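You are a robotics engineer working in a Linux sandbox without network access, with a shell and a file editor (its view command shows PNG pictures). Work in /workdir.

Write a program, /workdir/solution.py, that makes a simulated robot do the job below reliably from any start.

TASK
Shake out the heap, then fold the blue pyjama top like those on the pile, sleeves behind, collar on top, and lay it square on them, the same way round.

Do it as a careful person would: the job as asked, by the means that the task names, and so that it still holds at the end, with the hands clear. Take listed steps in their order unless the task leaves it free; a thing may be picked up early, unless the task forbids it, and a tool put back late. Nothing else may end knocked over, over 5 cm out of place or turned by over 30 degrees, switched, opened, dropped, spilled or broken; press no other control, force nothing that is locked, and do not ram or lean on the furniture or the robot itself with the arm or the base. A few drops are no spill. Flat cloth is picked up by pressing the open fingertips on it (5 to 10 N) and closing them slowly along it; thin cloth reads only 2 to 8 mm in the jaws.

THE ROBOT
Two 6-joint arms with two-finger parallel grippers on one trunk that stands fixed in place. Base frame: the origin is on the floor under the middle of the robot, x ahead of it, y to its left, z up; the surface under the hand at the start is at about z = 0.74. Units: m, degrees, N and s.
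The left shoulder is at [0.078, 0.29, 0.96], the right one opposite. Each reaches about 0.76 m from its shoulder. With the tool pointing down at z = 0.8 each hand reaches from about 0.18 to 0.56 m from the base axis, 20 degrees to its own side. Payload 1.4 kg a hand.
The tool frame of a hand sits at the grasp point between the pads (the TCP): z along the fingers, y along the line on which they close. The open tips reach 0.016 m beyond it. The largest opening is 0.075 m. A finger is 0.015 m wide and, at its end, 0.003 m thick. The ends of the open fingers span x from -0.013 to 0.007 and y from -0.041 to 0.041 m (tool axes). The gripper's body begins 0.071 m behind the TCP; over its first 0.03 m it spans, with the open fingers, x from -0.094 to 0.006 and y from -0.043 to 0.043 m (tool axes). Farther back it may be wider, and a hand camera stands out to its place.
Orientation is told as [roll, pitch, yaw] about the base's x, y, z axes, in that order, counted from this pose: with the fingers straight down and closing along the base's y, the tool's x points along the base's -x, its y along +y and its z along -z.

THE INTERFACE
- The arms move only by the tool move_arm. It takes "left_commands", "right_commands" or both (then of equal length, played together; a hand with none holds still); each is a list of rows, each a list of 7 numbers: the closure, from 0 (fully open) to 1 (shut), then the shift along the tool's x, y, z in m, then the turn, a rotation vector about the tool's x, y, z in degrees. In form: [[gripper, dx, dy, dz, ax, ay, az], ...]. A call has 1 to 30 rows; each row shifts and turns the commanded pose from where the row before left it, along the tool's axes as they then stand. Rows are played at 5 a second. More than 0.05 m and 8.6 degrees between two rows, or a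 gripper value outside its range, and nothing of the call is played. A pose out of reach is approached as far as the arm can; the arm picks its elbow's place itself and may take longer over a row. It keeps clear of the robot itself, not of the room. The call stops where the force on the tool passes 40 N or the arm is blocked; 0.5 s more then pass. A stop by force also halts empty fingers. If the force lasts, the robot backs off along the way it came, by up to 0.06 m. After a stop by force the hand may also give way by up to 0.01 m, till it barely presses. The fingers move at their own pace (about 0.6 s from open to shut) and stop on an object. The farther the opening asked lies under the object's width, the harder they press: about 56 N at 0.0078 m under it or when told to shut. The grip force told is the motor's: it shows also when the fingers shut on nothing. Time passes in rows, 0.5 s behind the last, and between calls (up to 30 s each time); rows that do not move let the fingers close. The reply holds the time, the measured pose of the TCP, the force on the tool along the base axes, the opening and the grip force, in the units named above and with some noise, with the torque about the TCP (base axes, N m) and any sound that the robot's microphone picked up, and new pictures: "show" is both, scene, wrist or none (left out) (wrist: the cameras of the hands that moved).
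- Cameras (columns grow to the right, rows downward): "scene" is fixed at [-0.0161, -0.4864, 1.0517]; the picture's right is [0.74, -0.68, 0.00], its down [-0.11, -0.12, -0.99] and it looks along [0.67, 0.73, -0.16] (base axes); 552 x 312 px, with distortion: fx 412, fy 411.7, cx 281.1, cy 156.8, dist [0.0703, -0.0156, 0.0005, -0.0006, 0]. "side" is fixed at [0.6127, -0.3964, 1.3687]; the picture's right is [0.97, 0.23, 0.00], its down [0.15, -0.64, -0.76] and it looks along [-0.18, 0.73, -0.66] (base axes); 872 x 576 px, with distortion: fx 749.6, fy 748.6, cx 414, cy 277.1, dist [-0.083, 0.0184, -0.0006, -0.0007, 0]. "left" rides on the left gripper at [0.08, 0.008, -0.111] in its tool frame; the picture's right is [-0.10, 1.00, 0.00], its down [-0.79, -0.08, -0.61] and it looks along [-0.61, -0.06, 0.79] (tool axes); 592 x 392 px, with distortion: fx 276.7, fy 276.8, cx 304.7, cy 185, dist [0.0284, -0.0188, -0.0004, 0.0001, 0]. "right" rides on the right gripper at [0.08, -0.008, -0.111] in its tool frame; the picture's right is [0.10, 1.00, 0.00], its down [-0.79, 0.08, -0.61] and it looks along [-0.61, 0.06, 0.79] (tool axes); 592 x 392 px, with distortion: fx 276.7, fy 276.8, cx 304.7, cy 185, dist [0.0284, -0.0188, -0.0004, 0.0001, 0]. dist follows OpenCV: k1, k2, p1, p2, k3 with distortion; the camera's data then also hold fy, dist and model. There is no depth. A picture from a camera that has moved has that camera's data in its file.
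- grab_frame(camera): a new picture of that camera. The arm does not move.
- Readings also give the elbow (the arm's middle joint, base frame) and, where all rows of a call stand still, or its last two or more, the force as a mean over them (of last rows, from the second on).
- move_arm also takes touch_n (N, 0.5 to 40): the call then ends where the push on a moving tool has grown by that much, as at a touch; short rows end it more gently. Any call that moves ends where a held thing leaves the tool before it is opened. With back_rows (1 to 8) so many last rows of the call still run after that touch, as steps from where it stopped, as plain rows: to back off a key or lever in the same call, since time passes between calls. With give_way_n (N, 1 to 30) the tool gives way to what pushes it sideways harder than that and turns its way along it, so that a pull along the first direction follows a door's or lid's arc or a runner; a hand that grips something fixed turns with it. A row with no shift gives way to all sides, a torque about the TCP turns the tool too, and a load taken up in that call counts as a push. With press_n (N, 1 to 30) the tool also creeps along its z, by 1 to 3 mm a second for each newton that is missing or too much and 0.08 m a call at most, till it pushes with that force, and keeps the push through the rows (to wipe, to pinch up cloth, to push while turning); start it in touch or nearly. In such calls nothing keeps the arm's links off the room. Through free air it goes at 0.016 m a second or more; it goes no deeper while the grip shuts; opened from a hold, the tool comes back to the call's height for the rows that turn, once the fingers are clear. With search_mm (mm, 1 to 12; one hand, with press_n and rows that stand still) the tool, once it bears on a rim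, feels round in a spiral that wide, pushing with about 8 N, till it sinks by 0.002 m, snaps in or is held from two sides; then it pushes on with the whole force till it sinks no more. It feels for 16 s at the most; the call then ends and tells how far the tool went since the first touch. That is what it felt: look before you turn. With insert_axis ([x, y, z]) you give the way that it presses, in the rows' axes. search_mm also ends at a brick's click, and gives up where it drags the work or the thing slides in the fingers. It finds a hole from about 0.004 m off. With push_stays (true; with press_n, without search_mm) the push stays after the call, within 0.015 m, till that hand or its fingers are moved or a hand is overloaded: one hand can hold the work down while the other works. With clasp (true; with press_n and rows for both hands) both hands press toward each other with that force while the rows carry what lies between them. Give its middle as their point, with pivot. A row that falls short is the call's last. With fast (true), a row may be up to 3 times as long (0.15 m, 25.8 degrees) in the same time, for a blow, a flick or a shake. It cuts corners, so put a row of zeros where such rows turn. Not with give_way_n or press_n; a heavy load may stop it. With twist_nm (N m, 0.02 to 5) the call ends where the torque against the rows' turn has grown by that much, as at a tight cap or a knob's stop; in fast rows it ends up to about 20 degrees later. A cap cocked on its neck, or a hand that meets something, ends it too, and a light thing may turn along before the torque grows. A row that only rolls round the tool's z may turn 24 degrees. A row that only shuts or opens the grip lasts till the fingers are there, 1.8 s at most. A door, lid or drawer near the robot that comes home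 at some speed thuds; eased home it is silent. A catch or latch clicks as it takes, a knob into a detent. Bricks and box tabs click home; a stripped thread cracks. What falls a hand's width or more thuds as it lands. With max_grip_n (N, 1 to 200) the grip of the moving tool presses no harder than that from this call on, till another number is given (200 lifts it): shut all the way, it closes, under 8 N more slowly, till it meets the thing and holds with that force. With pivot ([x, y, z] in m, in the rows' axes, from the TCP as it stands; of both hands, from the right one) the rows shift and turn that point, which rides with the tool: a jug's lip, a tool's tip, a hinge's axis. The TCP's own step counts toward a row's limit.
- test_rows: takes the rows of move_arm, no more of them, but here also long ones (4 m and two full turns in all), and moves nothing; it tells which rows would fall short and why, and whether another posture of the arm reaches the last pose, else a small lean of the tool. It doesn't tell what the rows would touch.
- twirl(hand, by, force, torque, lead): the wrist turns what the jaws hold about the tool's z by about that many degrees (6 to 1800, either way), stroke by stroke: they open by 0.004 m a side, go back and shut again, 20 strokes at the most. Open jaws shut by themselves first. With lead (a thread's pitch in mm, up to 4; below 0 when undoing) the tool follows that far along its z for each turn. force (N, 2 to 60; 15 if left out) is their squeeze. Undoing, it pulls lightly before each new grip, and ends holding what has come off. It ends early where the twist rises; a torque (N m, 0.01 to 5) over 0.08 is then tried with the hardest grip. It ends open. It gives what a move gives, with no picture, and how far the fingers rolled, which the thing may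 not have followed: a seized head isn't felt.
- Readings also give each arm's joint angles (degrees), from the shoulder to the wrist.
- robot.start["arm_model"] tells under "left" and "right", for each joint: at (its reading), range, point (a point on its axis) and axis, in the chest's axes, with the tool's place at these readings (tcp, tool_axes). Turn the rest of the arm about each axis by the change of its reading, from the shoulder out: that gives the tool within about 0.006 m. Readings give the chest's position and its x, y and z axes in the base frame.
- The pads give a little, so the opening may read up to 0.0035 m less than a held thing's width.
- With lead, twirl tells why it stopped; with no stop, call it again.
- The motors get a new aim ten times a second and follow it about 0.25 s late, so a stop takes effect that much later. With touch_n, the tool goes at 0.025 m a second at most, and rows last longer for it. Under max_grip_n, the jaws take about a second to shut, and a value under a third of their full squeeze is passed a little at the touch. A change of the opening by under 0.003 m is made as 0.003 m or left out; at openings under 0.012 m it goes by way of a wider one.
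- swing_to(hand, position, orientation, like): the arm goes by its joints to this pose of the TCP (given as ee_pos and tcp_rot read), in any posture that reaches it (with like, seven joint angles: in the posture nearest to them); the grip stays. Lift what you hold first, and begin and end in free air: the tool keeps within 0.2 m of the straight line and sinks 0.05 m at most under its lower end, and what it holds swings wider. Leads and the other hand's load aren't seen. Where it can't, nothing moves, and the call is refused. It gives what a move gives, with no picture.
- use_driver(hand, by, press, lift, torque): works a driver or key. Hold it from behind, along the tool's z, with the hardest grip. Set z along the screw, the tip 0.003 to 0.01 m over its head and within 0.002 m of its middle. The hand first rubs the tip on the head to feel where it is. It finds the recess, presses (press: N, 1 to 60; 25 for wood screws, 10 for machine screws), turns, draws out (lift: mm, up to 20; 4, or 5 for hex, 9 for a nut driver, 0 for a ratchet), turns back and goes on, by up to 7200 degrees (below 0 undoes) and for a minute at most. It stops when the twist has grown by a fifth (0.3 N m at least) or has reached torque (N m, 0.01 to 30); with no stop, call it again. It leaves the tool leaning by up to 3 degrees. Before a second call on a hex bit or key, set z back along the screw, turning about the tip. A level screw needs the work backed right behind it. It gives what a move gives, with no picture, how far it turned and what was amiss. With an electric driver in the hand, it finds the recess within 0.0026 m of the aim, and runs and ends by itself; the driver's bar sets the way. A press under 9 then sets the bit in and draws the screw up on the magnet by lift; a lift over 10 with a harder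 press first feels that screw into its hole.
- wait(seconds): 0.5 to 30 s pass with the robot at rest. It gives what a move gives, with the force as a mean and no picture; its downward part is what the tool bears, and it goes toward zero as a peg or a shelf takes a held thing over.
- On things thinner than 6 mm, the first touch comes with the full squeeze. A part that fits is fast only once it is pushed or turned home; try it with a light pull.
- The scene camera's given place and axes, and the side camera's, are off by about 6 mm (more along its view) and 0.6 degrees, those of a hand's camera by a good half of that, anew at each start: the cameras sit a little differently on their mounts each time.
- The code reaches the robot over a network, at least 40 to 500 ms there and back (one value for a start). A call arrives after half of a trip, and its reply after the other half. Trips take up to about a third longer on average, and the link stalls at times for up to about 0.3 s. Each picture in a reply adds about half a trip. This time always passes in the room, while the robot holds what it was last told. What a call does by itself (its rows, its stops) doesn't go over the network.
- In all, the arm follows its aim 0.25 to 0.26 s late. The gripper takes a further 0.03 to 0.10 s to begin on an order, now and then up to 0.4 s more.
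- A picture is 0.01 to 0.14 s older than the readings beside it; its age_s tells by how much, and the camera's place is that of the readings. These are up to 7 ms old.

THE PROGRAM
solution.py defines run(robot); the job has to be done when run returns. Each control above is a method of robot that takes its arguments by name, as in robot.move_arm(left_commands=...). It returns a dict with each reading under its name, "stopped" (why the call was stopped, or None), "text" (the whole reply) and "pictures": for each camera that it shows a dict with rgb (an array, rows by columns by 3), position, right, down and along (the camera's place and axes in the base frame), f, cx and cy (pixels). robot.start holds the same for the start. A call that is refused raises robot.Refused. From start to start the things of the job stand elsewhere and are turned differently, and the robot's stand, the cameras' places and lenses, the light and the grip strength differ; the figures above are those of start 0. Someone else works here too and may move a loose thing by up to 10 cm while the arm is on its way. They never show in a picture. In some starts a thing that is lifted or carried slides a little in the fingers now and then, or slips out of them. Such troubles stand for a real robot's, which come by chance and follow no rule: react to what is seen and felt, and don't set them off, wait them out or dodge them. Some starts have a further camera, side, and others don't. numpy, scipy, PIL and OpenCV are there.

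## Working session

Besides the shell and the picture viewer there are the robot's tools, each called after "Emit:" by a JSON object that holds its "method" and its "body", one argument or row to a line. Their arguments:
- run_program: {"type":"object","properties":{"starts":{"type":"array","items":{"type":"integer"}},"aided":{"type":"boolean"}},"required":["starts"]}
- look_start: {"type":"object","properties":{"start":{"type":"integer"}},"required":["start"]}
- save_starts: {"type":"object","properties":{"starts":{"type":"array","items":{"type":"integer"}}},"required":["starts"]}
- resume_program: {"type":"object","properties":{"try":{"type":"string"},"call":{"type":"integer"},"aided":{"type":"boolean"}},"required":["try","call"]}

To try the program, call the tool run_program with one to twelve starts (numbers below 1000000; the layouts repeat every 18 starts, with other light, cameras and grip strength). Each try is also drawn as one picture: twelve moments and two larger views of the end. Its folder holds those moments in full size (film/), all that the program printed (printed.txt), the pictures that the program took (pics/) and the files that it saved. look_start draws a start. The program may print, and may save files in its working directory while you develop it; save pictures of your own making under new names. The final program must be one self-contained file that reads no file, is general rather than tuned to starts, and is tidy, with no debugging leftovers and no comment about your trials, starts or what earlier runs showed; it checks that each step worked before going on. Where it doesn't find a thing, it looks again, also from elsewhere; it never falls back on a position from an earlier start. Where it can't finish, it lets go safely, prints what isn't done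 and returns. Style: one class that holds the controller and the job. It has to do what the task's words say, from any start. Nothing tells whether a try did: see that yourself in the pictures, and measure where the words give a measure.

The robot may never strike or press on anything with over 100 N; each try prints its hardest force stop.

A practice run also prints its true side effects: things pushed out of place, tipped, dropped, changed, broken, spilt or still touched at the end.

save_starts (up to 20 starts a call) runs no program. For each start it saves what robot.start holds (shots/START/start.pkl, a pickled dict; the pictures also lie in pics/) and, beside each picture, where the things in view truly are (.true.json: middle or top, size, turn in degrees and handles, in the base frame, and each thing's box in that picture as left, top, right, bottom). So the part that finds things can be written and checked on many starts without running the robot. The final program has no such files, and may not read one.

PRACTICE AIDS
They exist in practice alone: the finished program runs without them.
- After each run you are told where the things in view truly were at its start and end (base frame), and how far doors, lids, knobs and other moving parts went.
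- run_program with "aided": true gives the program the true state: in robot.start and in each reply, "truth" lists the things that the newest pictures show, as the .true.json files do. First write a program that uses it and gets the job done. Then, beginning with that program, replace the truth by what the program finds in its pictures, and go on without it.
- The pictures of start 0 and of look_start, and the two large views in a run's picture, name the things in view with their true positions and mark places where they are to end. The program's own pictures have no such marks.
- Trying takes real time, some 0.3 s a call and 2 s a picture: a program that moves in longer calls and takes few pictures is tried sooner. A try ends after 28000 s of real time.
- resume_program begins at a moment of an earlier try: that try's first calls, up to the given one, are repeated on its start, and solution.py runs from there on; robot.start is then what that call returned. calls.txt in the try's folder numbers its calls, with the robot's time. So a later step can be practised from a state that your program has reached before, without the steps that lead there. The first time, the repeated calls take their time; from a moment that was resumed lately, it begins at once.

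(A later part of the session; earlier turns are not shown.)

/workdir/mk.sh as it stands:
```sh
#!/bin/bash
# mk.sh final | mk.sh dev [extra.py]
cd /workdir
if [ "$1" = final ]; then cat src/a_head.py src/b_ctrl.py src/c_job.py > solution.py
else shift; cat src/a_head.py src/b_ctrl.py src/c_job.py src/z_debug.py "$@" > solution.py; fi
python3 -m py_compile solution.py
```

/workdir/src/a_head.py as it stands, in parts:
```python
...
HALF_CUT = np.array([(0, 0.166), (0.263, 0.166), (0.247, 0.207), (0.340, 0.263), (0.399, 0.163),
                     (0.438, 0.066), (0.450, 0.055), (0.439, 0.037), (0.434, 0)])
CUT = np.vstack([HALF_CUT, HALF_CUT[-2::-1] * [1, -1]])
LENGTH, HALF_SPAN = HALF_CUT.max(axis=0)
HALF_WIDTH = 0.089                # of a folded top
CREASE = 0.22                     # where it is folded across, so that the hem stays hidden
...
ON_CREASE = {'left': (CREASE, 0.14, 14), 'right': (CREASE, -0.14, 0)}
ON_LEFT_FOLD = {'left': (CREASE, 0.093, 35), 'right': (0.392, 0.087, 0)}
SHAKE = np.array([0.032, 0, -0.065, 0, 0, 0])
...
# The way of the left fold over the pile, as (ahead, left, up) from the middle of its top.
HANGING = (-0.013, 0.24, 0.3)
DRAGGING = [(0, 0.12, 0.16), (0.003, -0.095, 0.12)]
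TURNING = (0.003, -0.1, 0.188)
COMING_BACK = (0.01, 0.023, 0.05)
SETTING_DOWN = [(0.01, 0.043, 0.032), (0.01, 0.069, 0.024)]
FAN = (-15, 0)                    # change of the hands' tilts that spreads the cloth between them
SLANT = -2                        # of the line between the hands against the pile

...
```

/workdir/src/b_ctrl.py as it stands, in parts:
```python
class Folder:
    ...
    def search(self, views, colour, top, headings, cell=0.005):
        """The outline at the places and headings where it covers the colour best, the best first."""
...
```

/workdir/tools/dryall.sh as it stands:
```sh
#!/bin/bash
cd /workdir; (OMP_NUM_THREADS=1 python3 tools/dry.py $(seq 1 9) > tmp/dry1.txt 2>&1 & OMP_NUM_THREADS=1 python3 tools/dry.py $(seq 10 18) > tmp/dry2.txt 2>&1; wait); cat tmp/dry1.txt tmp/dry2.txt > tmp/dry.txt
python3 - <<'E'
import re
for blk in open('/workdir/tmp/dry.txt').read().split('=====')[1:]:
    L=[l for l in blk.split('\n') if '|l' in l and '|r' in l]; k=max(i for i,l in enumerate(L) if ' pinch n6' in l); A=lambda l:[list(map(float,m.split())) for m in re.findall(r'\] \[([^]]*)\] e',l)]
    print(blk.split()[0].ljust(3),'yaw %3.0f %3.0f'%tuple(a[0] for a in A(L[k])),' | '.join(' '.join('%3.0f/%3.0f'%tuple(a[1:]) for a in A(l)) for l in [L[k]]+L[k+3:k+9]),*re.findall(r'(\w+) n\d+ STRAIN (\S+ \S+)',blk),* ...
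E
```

```bash
cd /workdir && python3 - <<'E'
import re,glob,numpy as np
n=0
for run in sorted(glob.glob('runs/0[12]*_start*')):
    try: T=open(run+'/log.txt').read().split('\n')
    except Exception: continue
    G=[];B=[]
    for i,l in enumerate(T):
        if 'SLIDE' in l: break
        if l.startswith('  SEE green') and i+1<len(T) and 'TRUE' in T[i+1]:
            m=re.search(r'centre=\[([^]]*)\]',T[i+1]); G.append(np.array(m[1].split(','),float))
    if len(G)>1:
        n+=1; d=np.linalg.norm(G[-1]-G[0])
        if d>0.002: print(run,G[0],G[-1],d)
    mm=[float(l.split()[-1]) for l in T if 'mismatch' in l]
    if mm and max(mm)>0.03: print(run,'mismatch',mm)
print(n)
E
cat runs/027_start88/log.txt | cut -c1-260
```

```text
runs/013_start10 [ 0.413 -0.403  0.771] [ 0.415 -0.312  0.771] 0.0910219753685889
runs/013_start1002 [ 0.338 -0.496  0.771] [ 0.368 -0.346  0.771] 0.15297058540778355
runs/013_start13 [ 0.461 -0.388  0.771] [ 0.454 -0.261  0.771] 0.1271927670899568
runs/013_start14 [ 0.458 -0.477  0.771] [ 0.474 -0.327  0.771] 0.15085091978506457
runs/013_start19 [ 0.366 -0.41   0.771] [ 0.388 -0.338  0.771] 0.0752861208988748
runs/013_start20 [ 0.511 -0.429  0.771] [ 0.58  -0.581  0.771] 0.16692812824685954
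runs/013_start21 [ 0.365 -0.395  0.771] [ 0.377 -0.335  0.771] 0.06118823416311342
runs/013_start23 [ 0.446 -0.448  0.771] [ 0.434 -0.317  0.771] 0.13154847015454038
runs/013_start24 [ 0.333 -0.392  0.771] [ 0.347 -0.326  0.771] 0.067468511173732
runs/013_start7 [ 0.349 -0.405  0.771] [ 0.367 -0.313  0.771] 0.09374433316206375
runs/013_start9 [ 0.49  -0.398  0.771] [ 0.492 -0.285  0.771] 0.11301769772916102
runs/018_start10 [ 0.413 -0.403  0.771] [ 0.414 -0.299  0.771] 0.10400480758118832
runs/018_start1002 [ 0.338 -0.496  0.771] [ 0.371 -0.303  0.771] 0.19580091930325555
runs/018_start11 [ 0.513 -0.405  0.771] [ 0.509 -0.27   0.771] 0.13505924625881785
runs/018_start13 [ 0.461 -0.388  0.771] [ 0.433 -0.237  0.771] 0.1535740863557391
runs/018_start14 [ 0.458 -0.477  0.771] [ 0.478 -0.295  0.771] 0.18309560344257314
runs/018_start18 [ 0.441 -0.406  0.771] [ 0.435 -0.281  0.771] 0.12514391715141412
runs/018_start19 [ 0.366 -0.41   0.771] [ 0.39  -0.319  0.771] 0.09411163583744571
runs/018_start20 [ 0.511 -0.429  0.771] [ 0.465 -0.267  0.771] 0.16840427548016704
runs/018_start23 [ 0.446 -0.448  0.771] [ 0.418 -0.28   0.771] 0.17031735084835015
runs/018_start24 [ 0.333 -0.392  0.771] [ 0.347 -0.289  0.771] 0.10394710193170373
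runs/018_start9 [ 0.49  -0.398  0.771] [ 0.465 -0.27   0.771] 0.13041855696180663
runs/019_start17 mismatch [0.0, 0.088]
runs/020_start17 mismatch [0.0, 0.051]
runs/020_start24 mismatch [0.0, 0.039]
runs/021_start17 mismatch [0.0, 0.043]
runs/023_start30 mismatch [0.0, 0.065]
runs/024_start54 mismatch [0.006, 0.043]
runs/024_start57 mismatch [0.002, 0.048]
runs/024_start59 mismatch [0.001, 0.046]
runs/024_start68 mismatch [0.002, 0.037]
runs/024_start71 mismatch [0.001, 0.032]
runs/027_start72 mismatch [0.009, 0.038]
runs/027_start87 mismatch [0.002, 0.049]
runs/027_start89 mismatch [0.001, 0.067]
102
VARIANT {}
  SEE blue x=0.184 y=-0.033 z=0.743 heading=1.435 scale=0.999 seen=0.931 agrees=0.974 mid [ 0.408 -0.028] [-0.1 -0.2 -0.7  2.2  0.9 -0.5] [ 0.4 -0.6 -0.7 -0.5 -0.3  0.3]
  TRUE centre=[0.403, -0.03, 0.742] neck=[0.606, -0.031, 0.742] [[0.172, 0.137, 0.742], [0.171, -0.196, 0.742]] neck seen [ 0.617 -0.022]
#1 7s look_ove n11 |l [ 0.323 -0.128  0.96 ] [-32.  14. -17.] e[-0.  2.  0.] F-1 w0.0 |r [ 0.325 -0.426  0.999] [-0.  1. -5.] e[ 1.  2. -1.] F-3 w0.0
#2 11s look_ove n9 |l [0.221 0.141 0.99 ] [-1. -4. -1.] e[ 1. -2. -0.] F1 w0.0 |r [ 0.221 -0.199  0.99 ] [ 1. -1. -0.] e[ 1. -1.  0.] F1 w0.0
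#3 15s find_ope n12 |l [0.406 0.142 0.92 ] [87. -1. -0.] e[-2. -0.  0.] F-1 w0.0 |r [ 0.407 -0.196  0.921] [87. -4.  0.] e[-2.  1.  1.] F-1 w0.0
  SEE blue x=0.178 y=-0.029 z=0.743 heading=0.526 scale=1.000 seen=0.941 agrees=0.974 mid [ 0.403 -0.027] [ 0.9  0.5 -1.2  2.2  0.6  1.6] [ 0.3 -0.9 -0.5 -0.2 -0.   1. ]
  TRUE centre=[0.403, -0.03, 0.742] neck=[0.606, -0.031, 0.742] [[0.172, 0.137, 0.742], [0.171, -0.196, 0.742]] neck seen [ 0.612 -0.025]
  SEE green x=0.005 y=-0.454 z=0.777 heading=-9.722 scale=1.001 crease=0.233 left=0.089 right=0.089 seen=0.936 agrees=0.989 mid [ 0.342 -0.511]
  TRUE centre=[0.337, -0.51, 0.771] yaw=-102.0  neck seen [ 0.434 -0.527]
#4 33s take n4 |l [0.399 0.115 0.802] [ 89. -11.  -0.] e[ 2.  2. -1.] F1 w59.7 |r [ 0.401 -0.171  0.804] [90. -1. -0.] e[ 2. -4.  1.] F1 w60.4
   mismatch blue 0.001
#5 35s pinch n3 |l [0.4   0.115 0.76 ] [ 89. -12.  -0.] e[ 3.  2. -0.] F1 w59.7 |r [ 0.402 -0.171  0.761] [91. -1. -0.] e[ 3. -4.  1.] F2 w60.4
#6 36s pinch n1 |l [0.396 0.116 0.75 ] [ 90. -12.   0.] e[-0.  0.  0.] F1 w59.7 |r [ 0.399 -0.168  0.75 ] [91. -0.  0.] e[-0. -1.  0.] F3 w60.4
#7 38s pinch n6 |l [0.398 0.109 0.744] [ 89. -14.  -0.] e[0. 0. 3.] F9 w59.3 T0.15 |r [ 0.399 -0.169  0.748] [91. -1. -0.] e[0. 0. 3.] F10 w60.4 T-0.01
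#8 46s pinch n5 |l [0.4   0.105 0.742] [ 89. -15.  -1.] e[0. 0. 3.] F10 w4.2 T-0.00 |r [ 0.399 -0.17   0.743] [91. -1. -0.] e[0. 0. 3.] F9 w3.8 T0.04
#9 48s pinch n2 |l [0.396 0.114 0.773] [ 90. -14.  -0.] e[-2.  5. -5.] F-2 w4.2 |r [ 0.401 -0.166  0.775] [91. -0. -1.] e[ 3.  3. -3.] F-2 w3.8
#10 51s carry n12 |l [0.358 0.117 1.057] [ 90. -15. -14.] e[-0.  6. -3.] F-2 w4.2 |r [ 0.362 -0.163  1.056] [ 91.   1. -16.] e[ 3.  7. -4.] F-0 w3.8
#11 54s shake_an n8 |l [0.354 0.117 1.058] [ 90. -15. -13.] e[-4.  7. -2.] F-2 w4.2 |r [ 0.359 -0.167  1.058] [ 91.   1. -15.] e[ 0.  4. -2.] F-3 w3.8
#12 61s carry n23 |l [ 0.562 -0.068  0.984] [ 19.  17. -44.] e[-7. 10. -1.] F-3 w4.2 |r [ 0.295 -0.136  0.985] [ 15.   3. -11.] e[ 0.  0. -0.] F1 w3.8
#13 66s carry n18 |l [0.538 0.063 0.821] [13. 19. -2.] e[ 0. -5. -2.] F1 w4.2 |r [0.263 0.008 0.825] [13. -0. -6.] e[-1. -2.  2.] F1 w3.8
#14 69s carry n10 |l [0.524 0.14  0.762] [13. 15. -8.] e[ 2. -2.  2.] F0 w4.2 |r [0.252 0.088 0.759] [ 13.  -7. -12.] e[ 4.  4. -1.] F1 w3.8
#15 71s release n1 |l [0.524 0.141 0.761] [13. 15. -8.] e[ 2. -1.  1.] F1 w41.0 |r [0.252 0.087 0.761] [ 13.  -7. -13.] e[4. 3. 1.] F0 w41.8
#16 74s release n7 |l [0.523 0.175 0.868] [13. 18. -9.] e[ 7.  3. -2.] F-2 w41.0 |r [0.243 0.118 0.865] [12. -2. -1.] e[ 1.  5. -5.] F0 w41.8
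#17 78s find_hal n15 |l [0.383 0.135 0.999] [-75.   3.   3.] e[ 2.  2. -1.] F2 w0.0 |r [ 0.303 -0.237  0.995] [-19.   0.   0.] e[ 3.  3. -5.] F0 w0.0
  SEE blue x=0.352 y=0.360 z=0.745 heading=-78.539 scale=1.000 crease=0.222 crease_slant=-0.047 hem=0.433 hem_slant=0.002 left=0.228 left_slant=-0.078 right=0.242 right_slant=-0.124 seen=0.681 agrees=0.944 mid [0.419 0.03 ]
  TRUE centre=[0.407, 0.034, 0.746] neck=[0.426, -0.077, 0.747] [[0.593, -0.036, 0.742], [0.271, -0.102, 0.742]] neck seen [ 0.438 -0.066]
#18 82s look_ove n9 |l [ 0.304 -0.124  0.964] [-36.  10. -20.] e[4. 6. 4.] F-3 w0.0 |r [ 0.264 -0.489  0.996] [-10.  -1.  -4.] e[ 4.  8. -4.] F-1 w0.0
  SEE green x=0.007 y=-0.447 z=0.777 heading=-10.791 scale=0.999 crease=0.233 left=0.089 right=0.089 agrees=0.970 mid [ 0.342 -0.511]
  TRUE centre=[0.337, -0.51, 0.771] yaw=-102.0  neck seen [ 0.433 -0.528]
  SLIDE [ 0.342 -0.511] -11 -> [ 0.378 -0.314] -18
#19 85s slide_pi n7 |r [ 0.322 -0.623  0.865] [-13.  28. -11.] e[ 0.  8. -5.] F1 w0.0
#20 87s slide_pi n6 |r [ 0.323 -0.625  0.76 ] [-14.  44.  -9.] e[ 2.  6. -5.] F2 w0.0
#21 93s slide_pi n25 |r [ 0.352 -0.412  0.753] [-10.   4.  -7.] e[ 2. -3.  0.] F0 w0.0
#22 95s slide_pi n6 |r [ 0.351 -0.438  0.878] [-11.   3.  -6.] e[ 6. -2. -2.] F-2 w0.0
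#23 97s look_ove n5 |l [ 0.305 -0.024  0.96 ] [-34.   4. -23.] e[ 5.  4. -0.] F0 w0.0 |r [ 0.298 -0.292  0.999] [-16.   1.  -0.] e[ 1. -4. -1.] F-2 w0.0
  SEE green x=0.024 y=-0.265 z=0.777 heading=-7.983 scale=0.990 crease=0.233 left=0.089 right=0.089 seen=0.966 agrees=0.975 mid [ 0.359 -0.312]
  TRUE centre=[0.356, -0.313, 0.771] yaw=-98.0  neck seen [ 0.45  -0.325]
#24 101s find_hal n10 |l [0.398 0.146 0.999] [-77.   5.   1.] e[ 2.  2. -1.] F1 w0.0 |r [ 0.299 -0.232  1.001] [-19.   1.   0.] e[-1. -2.  1.] F-2 w0.0
  SEE blue x=0.349 y=0.358 z=0.745 heading=-78.229 scale=1.000 crease=0.222 crease_slant=-0.042 hem=0.432 hem_slant=0.007 left=0.229 left_slant=-0.083 right=0.243 right_slant=-0.131 seen=0.740 agrees=0.909 mid [0.418 0.029]
  TRUE centre=[0.407, 0.034, 0.746] neck=[0.426, -0.077, 0.747] [[0.593, -0.036, 0.742], [0.271, -0.102, 0.742]] neck seen [ 0.438 -0.067]
#25 106s take n10 |l [0.491 0.147 0.807] [-77.  35.  -0.] e[2. 4. 2.] F0 w60.0 |r [ 0.514 -0.006  0.811] [-85.  -0.   1.] e[-0.  2.  6.] F2 w60.0
   mismatch blue 0.005
#26 108s pinch n3 |l [0.492 0.146 0.764] [-77.  35.  -0.] e[3. 2. 2.] F1 w60.0 |r [ 0.512 -0.007  0.768] [-85.  -0.  -0.] e[-3.  1.  6.] F2 w60.0
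#27 109s pinch n1 |l [0.487 0.152 0.752] [-78.  35.  -0.] e[-1.  1.  0.] F2 w60.0 |r [ 0.512 -0.009  0.751] [-86.   0.  -0.] e[-2. -1. -1.] F3 w60.0
#28 111s pinch n6 |l [0.49  0.144 0.746] [-79.  36.   0.] e[0. 0. 3.] F8 w60.0 T-0.07 |r [ 0.512 -0.009  0.749] [-86.   0.  -0.] e[0. 0. 3.] F9 w60.0 T-0.10
#29 114s pinch n5 |l [0.493 0.138 0.746] [-79.  37.   1.] e[0. 0. 0.] F4 w11.0 T0.05 |r [ 0.517 -0.005  0.747] [-86.  -1.   1.] e[0. 0. 0.] F4 w10.6 T-0.06 STOP stopped in row 4 (right hand): the held thing left the tool; the commanded pose is now the measured
#30 121s pinch n1 |l [0.494 0.137 0.747] [-79.  37.   1.] e[ 1. -1.  1.] F2 w4.9 |r [ 0.518 -0.004  0.748] [-86.  -1.   1.] e[1. 0. 1.] F2 w6.1
#31 122s pinch n2 |l [0.491 0.142 0.777] [-79.  36.   0.] e[ 1. -2. -3.] F-3 w4.9 |r [ 0.514 -0.007  0.775] [-86.  -0.  -0.] e[ 1.  3. -5.] F-1 w6.1
#32 126s carry n14 |l [0.391 0.096 1.075] [-85.  30.   2.] e[ 1. -3. -3.] F-2 w4.9 |r [ 0.451 -0.04   1.083] [-69.   3.  35.] e[ 0.  4. -3.] F-2 w6.1
      hem [[0.482, -0.069, 1.033], [0.474, -0.093, 0.858]] slv [[0.432, -0.044, 0.766], [0.471, 0.031, 0.97]] neck [0.46, -0.093, 1.025]
#33 131s carry n15 |l [ 0.286 -0.056  1.073] [-32.  22. -40.] e[ 4.  0. -5.] F2 w4.6 |r [ 0.434 -0.083  1.085] [-12.   6.  30.] e[-1.  0. -1.] F-4 w6.1
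      hem [[0.478, -0.08, 1.037], [0.492, -0.091, 0.862]] slv [[0.43, -0.106, 0.771], [0.402, -0.039, 0.965]] neck [0.485, -0.106, 1.031]
#34 137s carry n21 |l [ 0.253 -0.368  0.913] [-13.  23. -53.] e[0. 0. 0.] F1 w4.6 |r [ 0.407 -0.395  0.909] [-11.  -0.  13.] e[0. 0. 0.] F-1 w6.1 STOP None [('left hand out of reach, approached as far as the arm can', 'row 20 (row 20: the arm would meet the ot
      hem [[0.443, -0.376, 0.859], [0.447, -0.239, 0.787]] slv [[0.395, -0.176, 0.744], [0.372, -0.325, 0.802]] neck [0.458, -0.384, 0.858]
#35 138s carry n2 |l [ 0.253 -0.367  0.912] [-12.  23. -52.] e[0. 0. 0.] F0 w4.6 |r [ 0.403 -0.405  0.904] [-11.   0.  13.] e[0. 0. 0.] F0 w6.1 STOP None [('left hand out of reach, approached as far as the arm can', 'row 1 (row 1: the arm would meet the other 
      hem [[0.44, -0.383, 0.854], [0.447, -0.242, 0.787]] slv [[0.396, -0.177, 0.744], [0.37, -0.327, 0.8]] neck [0.455, -0.391, 0.853]
#36 140s carry n3 |l [ 0.25  -0.385  0.896] [-14.  22. -60.] e[-2.  5. -6.] F2 w4.6 |r [ 0.402 -0.419  0.901] [-11.   6.  14.] e[-3. -2. -1.] F-0 w6.1
      hem [[0.442, -0.394, 0.857], [0.45, -0.254, 0.787]] slv [[0.399, -0.191, 0.746], [0.373, -0.34, 0.798]] neck [0.457, -0.401, 0.857]
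#37 143s carry n5 |l [ 0.256 -0.399  0.975] [-16.  15. -71.] e[ 5. -4.  6.] F-0 w4.6 |r [ 0.407 -0.423  0.971] [-10.   6.  15.] e[ 3. -1.  1.] F-2 w6.1
      hem [[0.447, -0.416, 0.921], [0.445, -0.348, 0.783]] slv [[0.403, -0.267, 0.783], [0.367, -0.388, 0.848]] neck [0.456, -0.433, 0.918]
#38 146s carry n13 |l [ 0.274 -0.281  0.837] [ -9.  16. -49.] e[-1. -7.  5.] F-2 w4.6 |r [ 0.43  -0.302  0.834] [-8.  1.  6.] e[ 2. -1.  2.] F2 w6.1
      hem [[0.46, -0.322, 0.787], [0.445, -0.348, 0.783]] slv [[0.403, -0.267, 0.783], [0.366, -0.354, 0.791]] neck [0.466, -0.359, 0.799]
#39 149s carry n5 |l [ 0.283 -0.23   0.806] [ -9.  12. -41.] e[ 1. -2.  0.] F-2 w4.6 |r [ 0.435 -0.256  0.804] [-8.  0.  5.] e[ 0. -0. -2.] F1 w5.3
      hem [[0.461, -0.299, 0.783], [0.445, -0.347, 0.783]] slv [[0.403, -0.266, 0.782], [0.367, -0.347, 0.79]] neck [0.472, -0.321, 0.788]
#40 152s release n1 |l [ 0.282 -0.23   0.807] [-10.  12. -41.] e[ 1. -2.  1.] F-0 w41.4 |r [ 0.435 -0.255  0.804] [-8.  0.  5.] e[ 0.  0. -2.] F0 w41.4
#41 154s release n7 |l [ 0.289 -0.199  0.914] [-10.  12. -40.] e[ 4. -0. -2.] F-3 w41.4 |r [ 0.444 -0.226  0.909] [-8.  2.  5.] e[ 5.  0. -7.] F-1 w41.4
#42 156s look_ove n7 |l [ 0.303 -0.038  0.961] [-33.   2. -30.] e[3. 2. 1.] F-1 w0.0 |r [ 0.277 -0.3    0.992] [-8.  2.  2.] e[ 2. -0. -8.] F2 w0.0
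  SEE blue x=0.043 y=-0.263 z=0.794 heading=-8.716 crease=0.226 left=0.096 right=0.091 seen=0.863 agrees=0.950 mid [ 0.376 -0.314]
  TRUE centre=[0.361, -0.311, 0.794] neck=[0.472, -0.323, 0.787] [[0.461, -0.3, 0.783], [0.445, -0.347, 0.783]] neck seen [ 0.471 -0.329]
  TELL 43 laid [[0.461, -0.3, 0.783], [0.445, -0.347, 0.783], [0.403, -0.266, 0.782], [0.367, -0.347, 0.79]] neck [0.472, -0.323, 0.787] top 0.813 corners [[0.452, -0.418, 0.793], [0.47, -0.231, 0.785], [0.274, -0.209, 0.803], [0.246, -0.376, 0.79]]
      green [0.356, -0.313, 0.771] -8.0
      red [0.351, -0.327, 0.75] -10.0
  NEAT True [ 0.011 -0.004  0.02   0.008] -0.7 {'left': np.float64(0.0027755834413800695), 'right': np.float64(0.009211668275985074)}
  SLIDE [ 0.359 -0.312] -8 -> [ 0.342 -0.511] -11
#44 161s slide_pi n12 |r [ 0.378 -0.175  0.863] [57. -8. 15.] e[ 4. -3. -7.] F-0 w0.0
#45 163s slide_pi n6 |r [ 0.375 -0.175  0.761] [ 63. -10.  15.] e[ 1. -3. -4.] F2 w0.0
#46 168s slide_pi n23 |r [ 0.362 -0.409  0.755] [68. -9. -0.] e[ 6.  4. -1.] F1 w0.0
#47 170s slide_pi n6 |r [ 0.369 -0.366  0.876] [ 69. -10.  -2.] e[ 7.  2. -4.] F-2 w0.0
#48 175s look_ove n17 |l [ 0.299 -0.126  0.961] [-34.   8. -22.] e[-1.  4.  1.] F-2 w0.0 |r [ 0.263 -0.496  0.998] [-7. -1. -7.] e[ 3. -2. -2.] F-1 w0.0
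  SEE blue x=0.019 y=-0.420 z=0.794 heading=-16.278 crease=0.223 left=0.098 right=0.089 seen=0.853 agrees=0.938 mid [ 0.342 -0.515]
  TRUE centre=[0.327, -0.505, 0.794] neck=[0.435, -0.532, 0.786] [[0.428, -0.509, 0.783], [0.405, -0.553, 0.783]] neck seen [ 0.436 -0.542]
  TELL 49 back [[0.428, -0.509, 0.783], [0.405, -0.553, 0.783], [0.375, -0.467, 0.783], [0.328, -0.542, 0.79]] neck [0.435, -0.532, 0.786] top 0.812 corners [[0.403, -0.624, 0.792], [0.446, -0.441, 0.783], [0.254, -0.393, 0.803], [0.204, -0.554, 0.79]]
      green [0.323, -0.5, 0.771] -16.0
      red [0.319, -0.5, 0.75] -17.0
Done: the blue top lies folded on the pile.
```

```bash
cd /workdir && python3 - <<'E'
p='src/a_head.py'; s=open(p).read()
for a,b in [("ON_LEFT_FOLD = {'left': (CREASE, 0.093, 35), 'right': (0.392, 0.087, 0)}","ON_LEFT_FOLD = {'left': (CREASE, 0.097, 35), 'right': (0.392, 0.089, 0)}"),
("HANGING = (-0.013, 0.24, 0.3)","HANGING = (-0.017, 0.24, 0.3)"),
("DRAGGING = [(0, 0.12, 0.16), (0.003, -0.095, 0.12)]","DRAGGING = [(-0.004, 0.12, 0.16), (-0.001, -0.095, 0.12)]"),
("TURNING = (0.003, -0.1, 0.188)","TURNING = (-0.001, -0.1, 0.195)"),
("COMING_BACK = (0.01, 0.023, 0.05)","COMING_BACK = (0.005, 0.024, 0.051)"),
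("SETTING_DOWN = [(0.01, 0.043, 0.032), (0.01, 0.069, 0.024)]","SETTING_DOWN = [(0.005, 0.045, 0.032), (0.005, 0.071, 0.024)]"),
("SLANT = -2  ","SLANT = -3  "),
("LENGTH, HALF_SPAN = HALF_CUT.max(axis=0)","LENGTH = HALF_CUT[:, 0].max()")]:
    assert a in s,a; s=s.replace(a,b)
open(p,'w').write(s)
E
grep -n HALF_SPAN src/*.py tools/*.py; ./mk.sh dev && time tools/dryall.sh
```

```text
1   yaw -78 -78  35/ -0  -0/ -0 |  28/  5   2/ 28 |  24/-32   7/ 35 |  20/-50   0/ 12 |  22/-60   2/ 16 |  20/-52   0/  7 |  20/-51  -0/  5 ['0.027 0.091 0.126']
2   yaw -78 -78  35/  0  -0/  0 |  28/  5   2/ 28 |  23/-46  10/ 50 |  20/-51  -0/ 12 |  22/-61   8/ 19 |  20/-52   0/  8 |  20/-51   6/ -3 ['0.028 0.114 0.097']
3   yaw -78 -78  35/ -0  -0/  0 |  28/  5   2/ 28 |  21/-36   7/ 35 |  20/-50   0/ 13 |  22/-59   3/ 15 |  20/-52   0/  7 |  20/-51  -0/  5 ['0.028 0.139 0.098']
4   yaw -78 -78  35/ -0   0/  0 |  28/  5   2/ 28 |  32/-25  10/ 48 |  21/-53   0/ 13 |  23/-63   6/ 17 |  20/-52   0/  7 |  20/-51   4/  8 ['0.028 0.077 0.06 ']
5   yaw -78 -78  35/ -0  -0/  0 |  28/  5   2/ 28 |  23/-37   9/ 42 |  20/-51   0/ 12 |  22/-60   5/ 17 |  20/-52   0/  7 |  20/-51  -0/  5 ['0.029 0.078 0.123']
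6   yaw -78 -78  35/  0  -0/  0 |  28/  4   3/ 34 |  20/-39   8/ 33 |  20/-50   0/ 13 |  20/-58   5/ 17 |  20/-51   0/  7 |  17/-49  -0/  5 ['0.027 0.176 0.061']
7   yaw -78 -78  35/  0  -0/  0 |  28/  5   2/ 28 |  19/-40  13/ 29 |  20/-50   0/ 13 |  19/-55   5/ 18 |  20/-51   0/  7 |  16/-48  -0/  4 ['0.029 0.129 0.094']
8   yaw -78 -78  35/  0  -0/  0 |  28/  5   2/ 28 |  20/-39   9/ 33 |  20/-50   0/ 13 |  20/-56   5/ 16 |  20/-51   0/  7 |  19/-50  -0/  5 ['0.066 0.125 0.091']
9   yaw -78 -78  35/  0  -0/  0 |  28/  5   2/ 28 |  24/-36  10/ 49 |  20/-52  -0/ 13 |  22/-62   9/ 19 |  20/-52   0/  8 |  20/-51  -0/  5 ['0.057 0.129 0.121']
10  yaw -78 -78  35/  0   0/ -0 |  28/  5   2/ 28 |  23/-30   8/ 41 |  20/-51   0/ 12 |  22/-60   5/ 17 |  20/-52   0/  7 |  20/-51  -0/  5 ['0.035 0.132 0.114']
11  yaw -78 -78  35/ -0   0/  0 |  28/  5   2/ 28 |  34/-43  11/ 58 |  21/-57   4/ 13 |  23/-68   9/ 26 |  20/-53   3/ 13 |  20/-52   4/ 16 ['0.046 0.14  0.095']
12  yaw -78 -78  35/  0  -0/ -0 |  28/  5   2/ 28 |  21/-36   7/ 34 |  20/-51   0/ 12 |  22/-60   3/ 16 |  20/-52   0/  7 |  20/-51  -0/  5 ['0.027 0.111 0.028']
13  yaw -78 -78  35/  0  -0/ -0 |  28/  5   2/ 28 |  20/-41   9/ 46 |  20/-54   2/ 11 |  22/-54  12/ 10 |  20/-51   1/  6 |  20/-50  -0/  4 ['0.055 0.146 0.085']
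14  yaw -78 -78  35/  0  -0/  0 |  28/  5   2/ 28 |  31/-40   9/ 49 |  21/-54  -0/ 12 |  23/-64   7/ 17 |  20/-53   0/  7 |  20/-51   1/  5 ['0.028 0.026 0.116']
15  yaw -78 -78  35/ -0  -0/  0 |  28/  5   2/ 28 |  20/-37   9/ 48 |  20/-50   0/ 12 |  22/-60  10/ 15 |  20/-52   0/  7 |  20/-50   1/  4 ['0.028 0.168 0.129']
16  yaw -78 -80  39/  0   7/  0 |  28/  5  12/ 48 |  24/-36  13/ 34 |  24/-50   7/ 13 |  25/-56   8/ 17 |  24/-51   7/  7 |  24/-51   7/  5 ['0.029 0.071 0.051']
17  yaw -78 -78  35/ -0  -0/  0 |  28/  5   2/ 28 |  44/-31   8/ 44 |  23/-58   6/-13 |  25/-69   8/-15 |  20/-54   0/  1 |  20/-52  -0/  2 ['0.028 0.211 0.063']
18  yaw -78 -78  35/  0  -0/  0 |  28/  5   2/ 28 |  21/-36   9/ 47 |  20/-50   0/ 12 |  21/-58   8/ 13 |  20/-51   0/  7 |  20/-51  -0/  5 ['0.085 0.188 0.026']
real	0m18.036s
user	0m34.687s
sys	0m0.076s
```

Emit:
{"method": "run_program", "body": {
  "starts": [90,91,92,93,94,95,96,97,98,99,100,101],
  "aided": true
}}

```text
start 90: the program ran to its end; ended at 167 s after 103 calls; force stops 0; side effects: none; picture: runs/028_start90/film.png
truly, at the start (base frame, m): blue pyjama top middle [0.513, 0.102, 0.742], its own corners (two of the hem, then the upper outer ends) [[0.283, 0.27, 0.742], [0.28, -0.063, 0.742], [0.626, -0.151, 0.743], [0.63, 0.353, 0.743]], the middle of its top edge [0.716, 0.1, 0.742], 100% lying open; folded green pyjama top middle [0.441, -0.406, 0.771], turned -83.0 degrees; folded red pyjama top middle [0.441, -0.399, 0.75], turned -86.0 degrees
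truly, at the end (base frame, m): blue pyjama top middle [0.438, -0.392, 0.794], its own corners (two of the hem, then the upper outer ends) [[0.519, -0.344, 0.783], [0.541, -0.369, 0.783], [0.465, -0.313, 0.783], [0.464, -0.408, 0.795]], the middle of its top edge [0.549, -0.367, 0.795], 27% lying open; folded green pyjama top middle [0.45, -0.394, 0.771], turned -76.0 degrees; folded red pyjama top middle [0.45, -0.391, 0.75], turned -78.0 degrees; bathroom door lever middle [0.088, -0.719, 1.021], turned to -0.0 degrees (shut 0.0, open 40.0)
truly, parts that move: bathroom door lever turns from 0 (shut) to 40 (open) degrees: -0 at the start, -0 to -0 on the way, -0 at the end
real 1356

start 91: the program ran to its end; ended at 168 s after 103 calls; force stops 0; side effects: none; picture: runs/028_start91/film.png
truly, at the start (base frame, m): blue pyjama top middle [0.414, -0.014, 0.742], its own corners (two of the hem, then the upper outer ends) [[0.175, 0.141, 0.742], [0.191, -0.191, 0.742], [0.541, -0.26, 0.743], [0.516, 0.244, 0.742]], the middle of its top edge [0.617, -0.004, 0.742], 100% lying open; folded green pyjama top middle [0.366, -0.41, 0.771], turned -111.0 degrees; folded red pyjama top middle [0.364, -0.403, 0.75], turned -114.0 degrees
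truly, at the end (base frame, m): blue pyjama top middle [0.358, -0.404, 0.795], its own corners (two of the hem, then the upper outer ends) [[0.449, -0.415, 0.783], [0.45, -0.459, 0.789], [0.412, -0.359, 0.783], [0.377, -0.441, 0.8]], the middle of its top edge [0.457, -0.448, 0.794], 26% lying open; folded green pyjama top middle [0.361, -0.405, 0.771], turned -110.0 degrees; folded red pyjama top middle [0.358, -0.405, 0.75], turned -114.0 degrees
real 1374

start 92: the program ran to its end; ended at 179 s after 103 calls; force stops 0; side effects: none; picture: runs/028_start92/film.png
truly, at the start (base frame, m): blue pyjama top middle [0.463, 0.007, 0.742], its own corners (two of the hem, then the upper outer ends) [[0.238, 0.182, 0.742], [0.225, -0.151, 0.742], [0.568, -0.25, 0.743], [0.588, 0.254, 0.743]], the middle of its top edge [0.666, -0.001, 0.742], 100% lying open
truly, at the end (base frame, m): blue pyjama top middle [0.491, -0.422, 0.795], its own corners (two of the hem, then the upper outer ends) [[0.585, -0.369, 0.783], [0.597, -0.418, 0.792], [0.509, -0.355, 0.783], [0.522, -0.443, 0.792]], the middle of its top edge [0.599, -0.407, 0.793], 27% lying open; folded green pyjama top middle [0.498, -0.42, 0.771], turned -78.0 degrees; folded red pyjama top middle [0.497, -0.416, 0.75], turned -77.0 degrees
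real 1365

start 93: the program ran to its end; ended at 162 s after 103 calls; force stops 0; side effects: none; picture: runs/028_start93/film.png
truly, at the start (base frame, m): blue pyjama top middle [0.418, 0.044, 0.742], its own corners (two of the hem, then the upper outer ends) [[0.191, 0.216, 0.742], [0.182, -0.116, 0.742], [0.526, -0.211, 0.743], [0.539, 0.293, 0.743]], the middle of its top edge [0.621, 0.039, 0.742], 100% lying open; folded green pyjama top middle [0.365, -0.395, 0.771], turned -97.0 degrees; folded red pyjama top middle [0.364, -0.398, 0.75], turned -100.0 degrees
truly, at the end (base frame, m): blue pyjama top middle [0.356, -0.387, 0.794], its own corners (two of the hem, then the upper outer ends) [[0.455, -0.378, 0.784], [0.458, -0.412, 0.783], [0.393, -0.328, 0.783], [0.371, -0.434, 0.796]], the middle of its top edge [0.466, -0.399, 0.793], 26% lying open; folded green pyjama top middle [0.368, -0.392, 0.771], turned -96.0 degrees; folded red pyjama top middle [0.364, -0.4, 0.75], turned -98.0 degrees
truly, parts that move: bathroom door lever turns from 0 (shut) to 40 (open) degrees: -0 at the start, -0 to -0 on the way, -0 at the end
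real 1265

start 94: the program ran to its end; ended at 191 s after 123 calls; force stops 0; side effects: none; picture: runs/028_start94/film.png
truly, at the start (base frame, m): blue pyjama top middle [0.451, -0.032, 0.742], its own corners (two of the hem, then the upper outer ends) [[0.223, 0.139, 0.742], [0.216, -0.194, 0.742], [0.56, -0.287, 0.743], [0.571, 0.218, 0.743]], the middle of its top edge [0.654, -0.037, 0.742], 100% lying open; folded green pyjama top middle [0.454, -0.495, 0.771], turned -110.0 degrees; folded red pyjama top middle [0.452, -0.489, 0.75], turned -112.0 degrees
truly, at the end (base frame, m): blue pyjama top middle [0.416, -0.471, 0.794], its own corners (two of the hem, then the upper outer ends) [[0.523, -0.483, 0.783], [0.503, -0.51, 0.785], [0.458, -0.418, 0.783], [0.435, -0.514, 0.798]], the middle of its top edge [0.519, -0.519, 0.791], 27% lying open; folded green pyjama top middle [0.428, -0.479, 0.771], turned -112.0 degrees; folded red pyjama top middle [0.425, -0.48, 0.75], turned -112.0 degrees
real 1338

start 95: the program ran to its end; ended at 195 s after 103 calls; force stops 0; side effects: none; picture: runs/028_start95/film.png
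truly, at the start (base frame, m): blue pyjama top middle [0.447, -0.032, 0.742], its own corners (two of the hem, then the upper outer ends) [[0.217, 0.136, 0.742], [0.214, -0.197, 0.742], [0.56, -0.286, 0.743], [0.564, 0.219, 0.743]], the middle of its top edge [0.65, -0.034, 0.742], 100% lying open; folded green pyjama top middle [0.446, -0.448, 0.771], turned -86.0 degrees; folded red pyjama top middle [0.446, -0.443, 0.75], turned -89.0 degrees
truly, at the end (base frame, m): blue pyjama top middle [0.448, -0.437, 0.795], its own corners (two of the hem, then the upper outer ends) [[0.531, -0.401, 0.783], [0.545, -0.431, 0.783], [0.467, -0.375, 0.783], [0.48, -0.429, 0.803]], the middle of its top edge [0.555, -0.41, 0.783], 27% lying open; folded green pyjama top middle [0.451, -0.438, 0.771], turned -76.0 degrees; folded red pyjama top middle [0.457, -0.435, 0.75], turned -79.0 degrees
real 1359

start 96: the program ran to its end; ended at 188 s after 106 calls; force stops 0; side effects: none; picture: runs/028_start96/film.png
truly, at the start (base frame, m): blue pyjama top middle [0.409, 0.086, 0.742], its own corners (two of the hem, then the upper outer ends) [[0.17, 0.242, 0.742], [0.186, -0.091, 0.742], [0.536, -0.161, 0.743], [0.512, 0.344, 0.743]], the middle of its top edge [0.612, 0.096, 0.742], 100% lying open; folded green pyjama top middle [0.333, -0.392, 0.771], turned -86.0 degrees; folded red pyjama top middle [0.333, -0.386, 0.75], turned -89.0 degrees
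truly, at the end (base frame, m): blue pyjama top middle [0.327, -0.395, 0.794], its own corners (two of the hem, then the upper outer ends) [[0.421, -0.364, 0.783], [0.407, -0.404, 0.784], [0.358, -0.334, 0.783], [0.344, -0.432, 0.797]], the middle of its top edge [0.439, -0.396, 0.784], 28% lying open; folded green pyjama top middle [0.341, -0.389, 0.771], turned -86.0 degrees; folded red pyjama top middle [0.343, -0.392, 0.75], turned -91.0 degrees
truly, parts that move: bathroom door lever turns from 0 (shut) to 40 (open) degrees: -0 at the start, -0 to -0 on the way, -0 at the end
real 1430

start 97: the program ran to its end; ended at 162 s after 103 calls; force stops 0; side effects: none; picture: runs/028_start97/film.png
truly, at the start (base frame, m): blue pyjama top middle [0.419, 0.032, 0.742], its own corners (two of the hem, then the upper outer ends) [[0.189, 0.2, 0.742], [0.187, -0.133, 0.742], [0.531, -0.221, 0.743], [0.535, 0.283, 0.743]], the middle of its top edge [0.622, 0.031, 0.742], 100% lying open; folded green pyjama top middle [0.349, -0.405, 0.771], turned -81.0 degrees; folded red pyjama top middle [0.349, -0.396, 0.75], turned -84.0 degrees
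truly, at the end (base frame, m): blue pyjama top middle [0.356, -0.394, 0.795], its own corners (two of the hem, then the upper outer ends) [[0.441, -0.349, 0.783], [0.464, -0.38, 0.791], [0.379, -0.312, 0.783], [0.38, -0.416, 0.795]], the middle of its top edge [0.465, -0.37, 0.795], 26% lying open; folded green pyjama top middle [0.364, -0.392, 0.771], turned -74.0 degrees; folded red pyjama top middle [0.365, -0.389, 0.75], turned -78.0 degrees
real 1191

start 98: the program ran to its end; ended at 174 s after 111 calls; force stops 0; side effects: none; picture: runs/028_start98/film.png
truly, at the start (base frame, m): blue pyjama top middle [0.46, 0.018, 0.742], its own corners (two of the hem, then the upper outer ends) [[0.23, 0.186, 0.742], [0.227, -0.147, 0.742], [0.573, -0.235, 0.743], [0.577, 0.269, 0.743]], the middle of its top edge [0.663, 0.016, 0.742], 100% lying open; folded green pyjama top middle [0.364, -0.424, 0.771], turned -82.0 degrees; folded red pyjama top middle [0.364, -0.416, 0.75], turned -84.0 degrees
truly, at the end (base frame, m): blue pyjama top middle [0.358, -0.426, 0.795], its own corners (two of the hem, then the upper outer ends) [[0.455, -0.374, 0.783], [0.435, -0.415, 0.783], [0.351, -0.381, 0.782], [0.39, -0.423, 0.791]], the middle of its top edge [0.472, -0.414, 0.787], 28% lying open; folded green pyjama top middle [0.371, -0.418, 0.771], turned -81.0 degrees; folded red pyjama top middle [0.373, -0.414, 0.75], turned -84.0 degrees
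real 1264

start 99: the program ran to its end; ended at 177 s after 103 calls; force stops 0; side effects: none; picture: runs/028_start99/film.png
truly, at the start (base frame, m): blue pyjama top middle [0.499, 0.022, 0.742], its own corners (two of the hem, then the upper outer ends) [[0.268, 0.19, 0.742], [0.267, -0.143, 0.742], [0.612, -0.231, 0.743], [0.615, 0.274, 0.743]], the middle of its top edge [0.702, 0.021, 0.742], 100% lying open
truly, at the end (base frame, m): blue pyjama top middle [0.476, -0.39, 0.794], its own corners (two of the hem, then the upper outer ends) [[0.576, -0.335, 0.783], [0.57, -0.387, 0.792], [0.481, -0.333, 0.783], [0.526, -0.405, 0.794]], the middle of its top edge [0.584, -0.367, 0.794], 28% lying open; folded green pyjama top middle [0.485, -0.384, 0.771], turned -79.0 degrees; folded red pyjama top middle [0.484, -0.379, 0.75], turned -78.0 degrees
truly, parts that move: bathroom door lever turns from 0 (shut) to 40 (open) degrees: -0 at the start, -0 to -0 on the way, -0 at the end
real 1298

start 100: the program ran to its end; ended at 171 s after 103 calls; force stops 0; side effects: none; picture: runs/028_start100/film.png
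truly, at the start (base frame, m): blue pyjama top middle [0.446, 0.027, 0.742], its own corners (two of the hem, then the upper outer ends) [[0.208, 0.184, 0.742], [0.222, -0.149, 0.742], [0.571, -0.22, 0.743], [0.55, 0.284, 0.743]], the middle of its top edge [0.649, 0.035, 0.742], 100% lying open; folded green pyjama top middle [0.413, -0.403, 0.771], turned -92.0 degrees; folded red pyjama top middle [0.411, -0.402, 0.75], turned -94.0 degrees
truly, at the end (base frame, m): blue pyjama top middle [0.41, -0.395, 0.794], its own corners (two of the hem, then the upper outer ends) [[0.506, -0.355, 0.783], [0.522, -0.414, 0.789], [0.461, -0.336, 0.783], [0.434, -0.431, 0.804]], the middle of its top edge [0.516, -0.395, 0.79], 27% lying open; folded green pyjama top middle [0.414, -0.398, 0.771], turned -89.0 degrees; folded red pyjama top middle [0.414, -0.401, 0.75], turned -91.0 degrees
real 1232

start 101: the program ran to its end; ended at 186 s after 103 calls; force stops 0; side effects: none; picture: runs/028_start101/film.png
truly, at the start (base frame, m): blue pyjama top middle [0.506, 0.033, 0.742], its own corners (two of the hem, then the upper outer ends) [[0.271, 0.194, 0.742], [0.278, -0.139, 0.742], [0.626, -0.217, 0.743], [0.613, 0.287, 0.741]], the middle of its top edge [0.709, 0.037, 0.742], 100% lying open
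truly, at the end (base frame, m): blue pyjama top middle [0.494, -0.393, 0.795], its own corners (two of the hem, then the upper outer ends) [[0.595, -0.377, 0.783], [0.577, -0.418, 0.783], [0.534, -0.333, 0.783], [0.507, -0.425, 0.802]], the middle of its top edge [0.6, -0.408, 0.788], 26% lying open; folded green pyjama top middle [0.504, -0.396, 0.771], turned -96.0 degrees; folded red pyjama top middle [0.501, -0.402, 0.75], turned -96.0 degrees
real 1378
```

```bash
cd /workdir && python3 tools/corn.py '028_*'; grep -h NEAT runs/028_*/log.txt | cut -c1-60; grep -n "STOP\|Not done" runs/028_*/log.txt | cut -c1-60,200-420; python3 tools/top.py '028_*' last
```

```text
028_start90    FL   79   87 FR  106  -82 NL -115   82 NR -105  -82 | neck  103   2 | hem   79  32   94   2 | slv  34  75  10 -17 | top 33
028_start91    FL   89   76 FR  113  -88 NL  -92   90 NR -107  -77 | neck  105  -8 | hem   86  21  102 -20 | slv  32  61  27 -28 | top 38
028_start92    FL   98   83 FR  107  -86 NL -102   88 NR -111  -82 | neck  101  -8 | hem   96  32   97 -19 | slv  24  61  19 -27 | top 33
028_start93    FL   88   93 FR  104  -80 NL -108   88 NR -111  -74 | neck   98   3 | hem   85  23   92 -10 | slv  18  66   7 -41 | top 41
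028_start94    FL   88   90 FR   99  -84 NL -115   82 NR -102  -81 | neck   99  -3 | hem   90  32   81  -1 | slv   5  68  20 -30 | top 47
028_start95    FL   98   82 FR  112  -85 NL -106   80 NR -106  -80 | neck  108   2 | hem   87  17   93 -16 | slv  31  57  30   2 | top 36
028_start96    FL   89   76 FR   94 -100 NL -111   89 NR -123  -88 | neck   97 -14 | hem   82  19   65 -20 | slv  21  54  -0 -43 | top 30
028_start97    FL   85   80 FR  107  -88 NL -108   80 NR -105  -79 | neck  103  -7 | hem   86  20   99 -16 | slv  36  73   9 -27 | top 35
028_start98    FL   91   83 FR   92  -89 NL -107   85 NR -112 -103 | neck  100 -12 | hem   90  30   64  -7 | slv -14  40  18  -8 | top 37
028_start99    FL   92   88 FR   97  -93 NL -110   74 NR -107  -86 | neck  100  -2 | hem   99  31   83 -19 | slv   6  51  36 -28 | top 39
028_start100   FL   82   93 FR  114  -86 NL -108   86 NR -106  -73 | neck  102   1 | hem   93  41  108 -18 | slv  48  61  19 -33 | top 33
028_start101   FL   94   86 FR  113  -78 NL -108   89 NR -106  -63 | neck   97  -2 | hem   89  28   75 -14 | slv  23  66   6 -29 | top 48
mean           FL   89   85 FR  105  -86 NL -107   84 NR -109  -81 | neck  101  -4 | hem   88  27   88 -13 | slv  22  61  17 -26 | top 37
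std            FL    6    6 FR    7    6 NL    6    5 NR    5    9 | neck    3   5 | hem    5   7   14   7 | slv  16   9  10  12 | top  5
  NEAT True [0.002 0.001 0.011 0.01 ] -2.2 {'left': np.float
  NEAT True [-0.004  0.001  0.008  0.009] -1.0 {'left': np.f
  NEAT True [-0.007  0.003  0.014  0.005] -0.5 {'left': np.f
  NEAT True [ 0.004 -0.004  0.015  0.005] -1.3 {'left': np.f
  NEAT True [ 0.    -0.001  0.012  0.004] -2.0 {'left': np.f
  NEAT True [-0.003  0.002  0.007  0.008] 0.3 {'left': np.fl
  NEAT True [-0.001  0.002  0.007  0.007] 0.6 {'left': np.fl
  NEAT True [0.004 0.001 0.013 0.009] -0.7 {'left': np.float
  NEAT True [-0.01  -0.009 -0.003  0.009] -3.3 {'left': np.f
  NEAT True [-0.005  0.001  0.014  0.001] -1.3 {'left': np.f
  NEAT True [-0.004 -0.014  0.006  0.009] -2.8 {'left': np.f
  NEAT True [-0.003 -0.007 -0.002  0.005] 0.1 {'left': np.fl
runs/028_start96/log.txt:53:#33 142s carry n21 |l [ 0.253 -0 reach, approached as far as the arm can', 'row 20 (row 20: the arm would meet the other arm; short by 0.006 m and 0.0 degrees)')]
runs/028_start98/log.txt:57:#35 138s carry n21 |l [ 0.262 -0f reach, approached as far as the arm can', 'row 21 (row 21: the arm would meet the other arm; short by 0.005 m and 0.0 degrees)')]
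```

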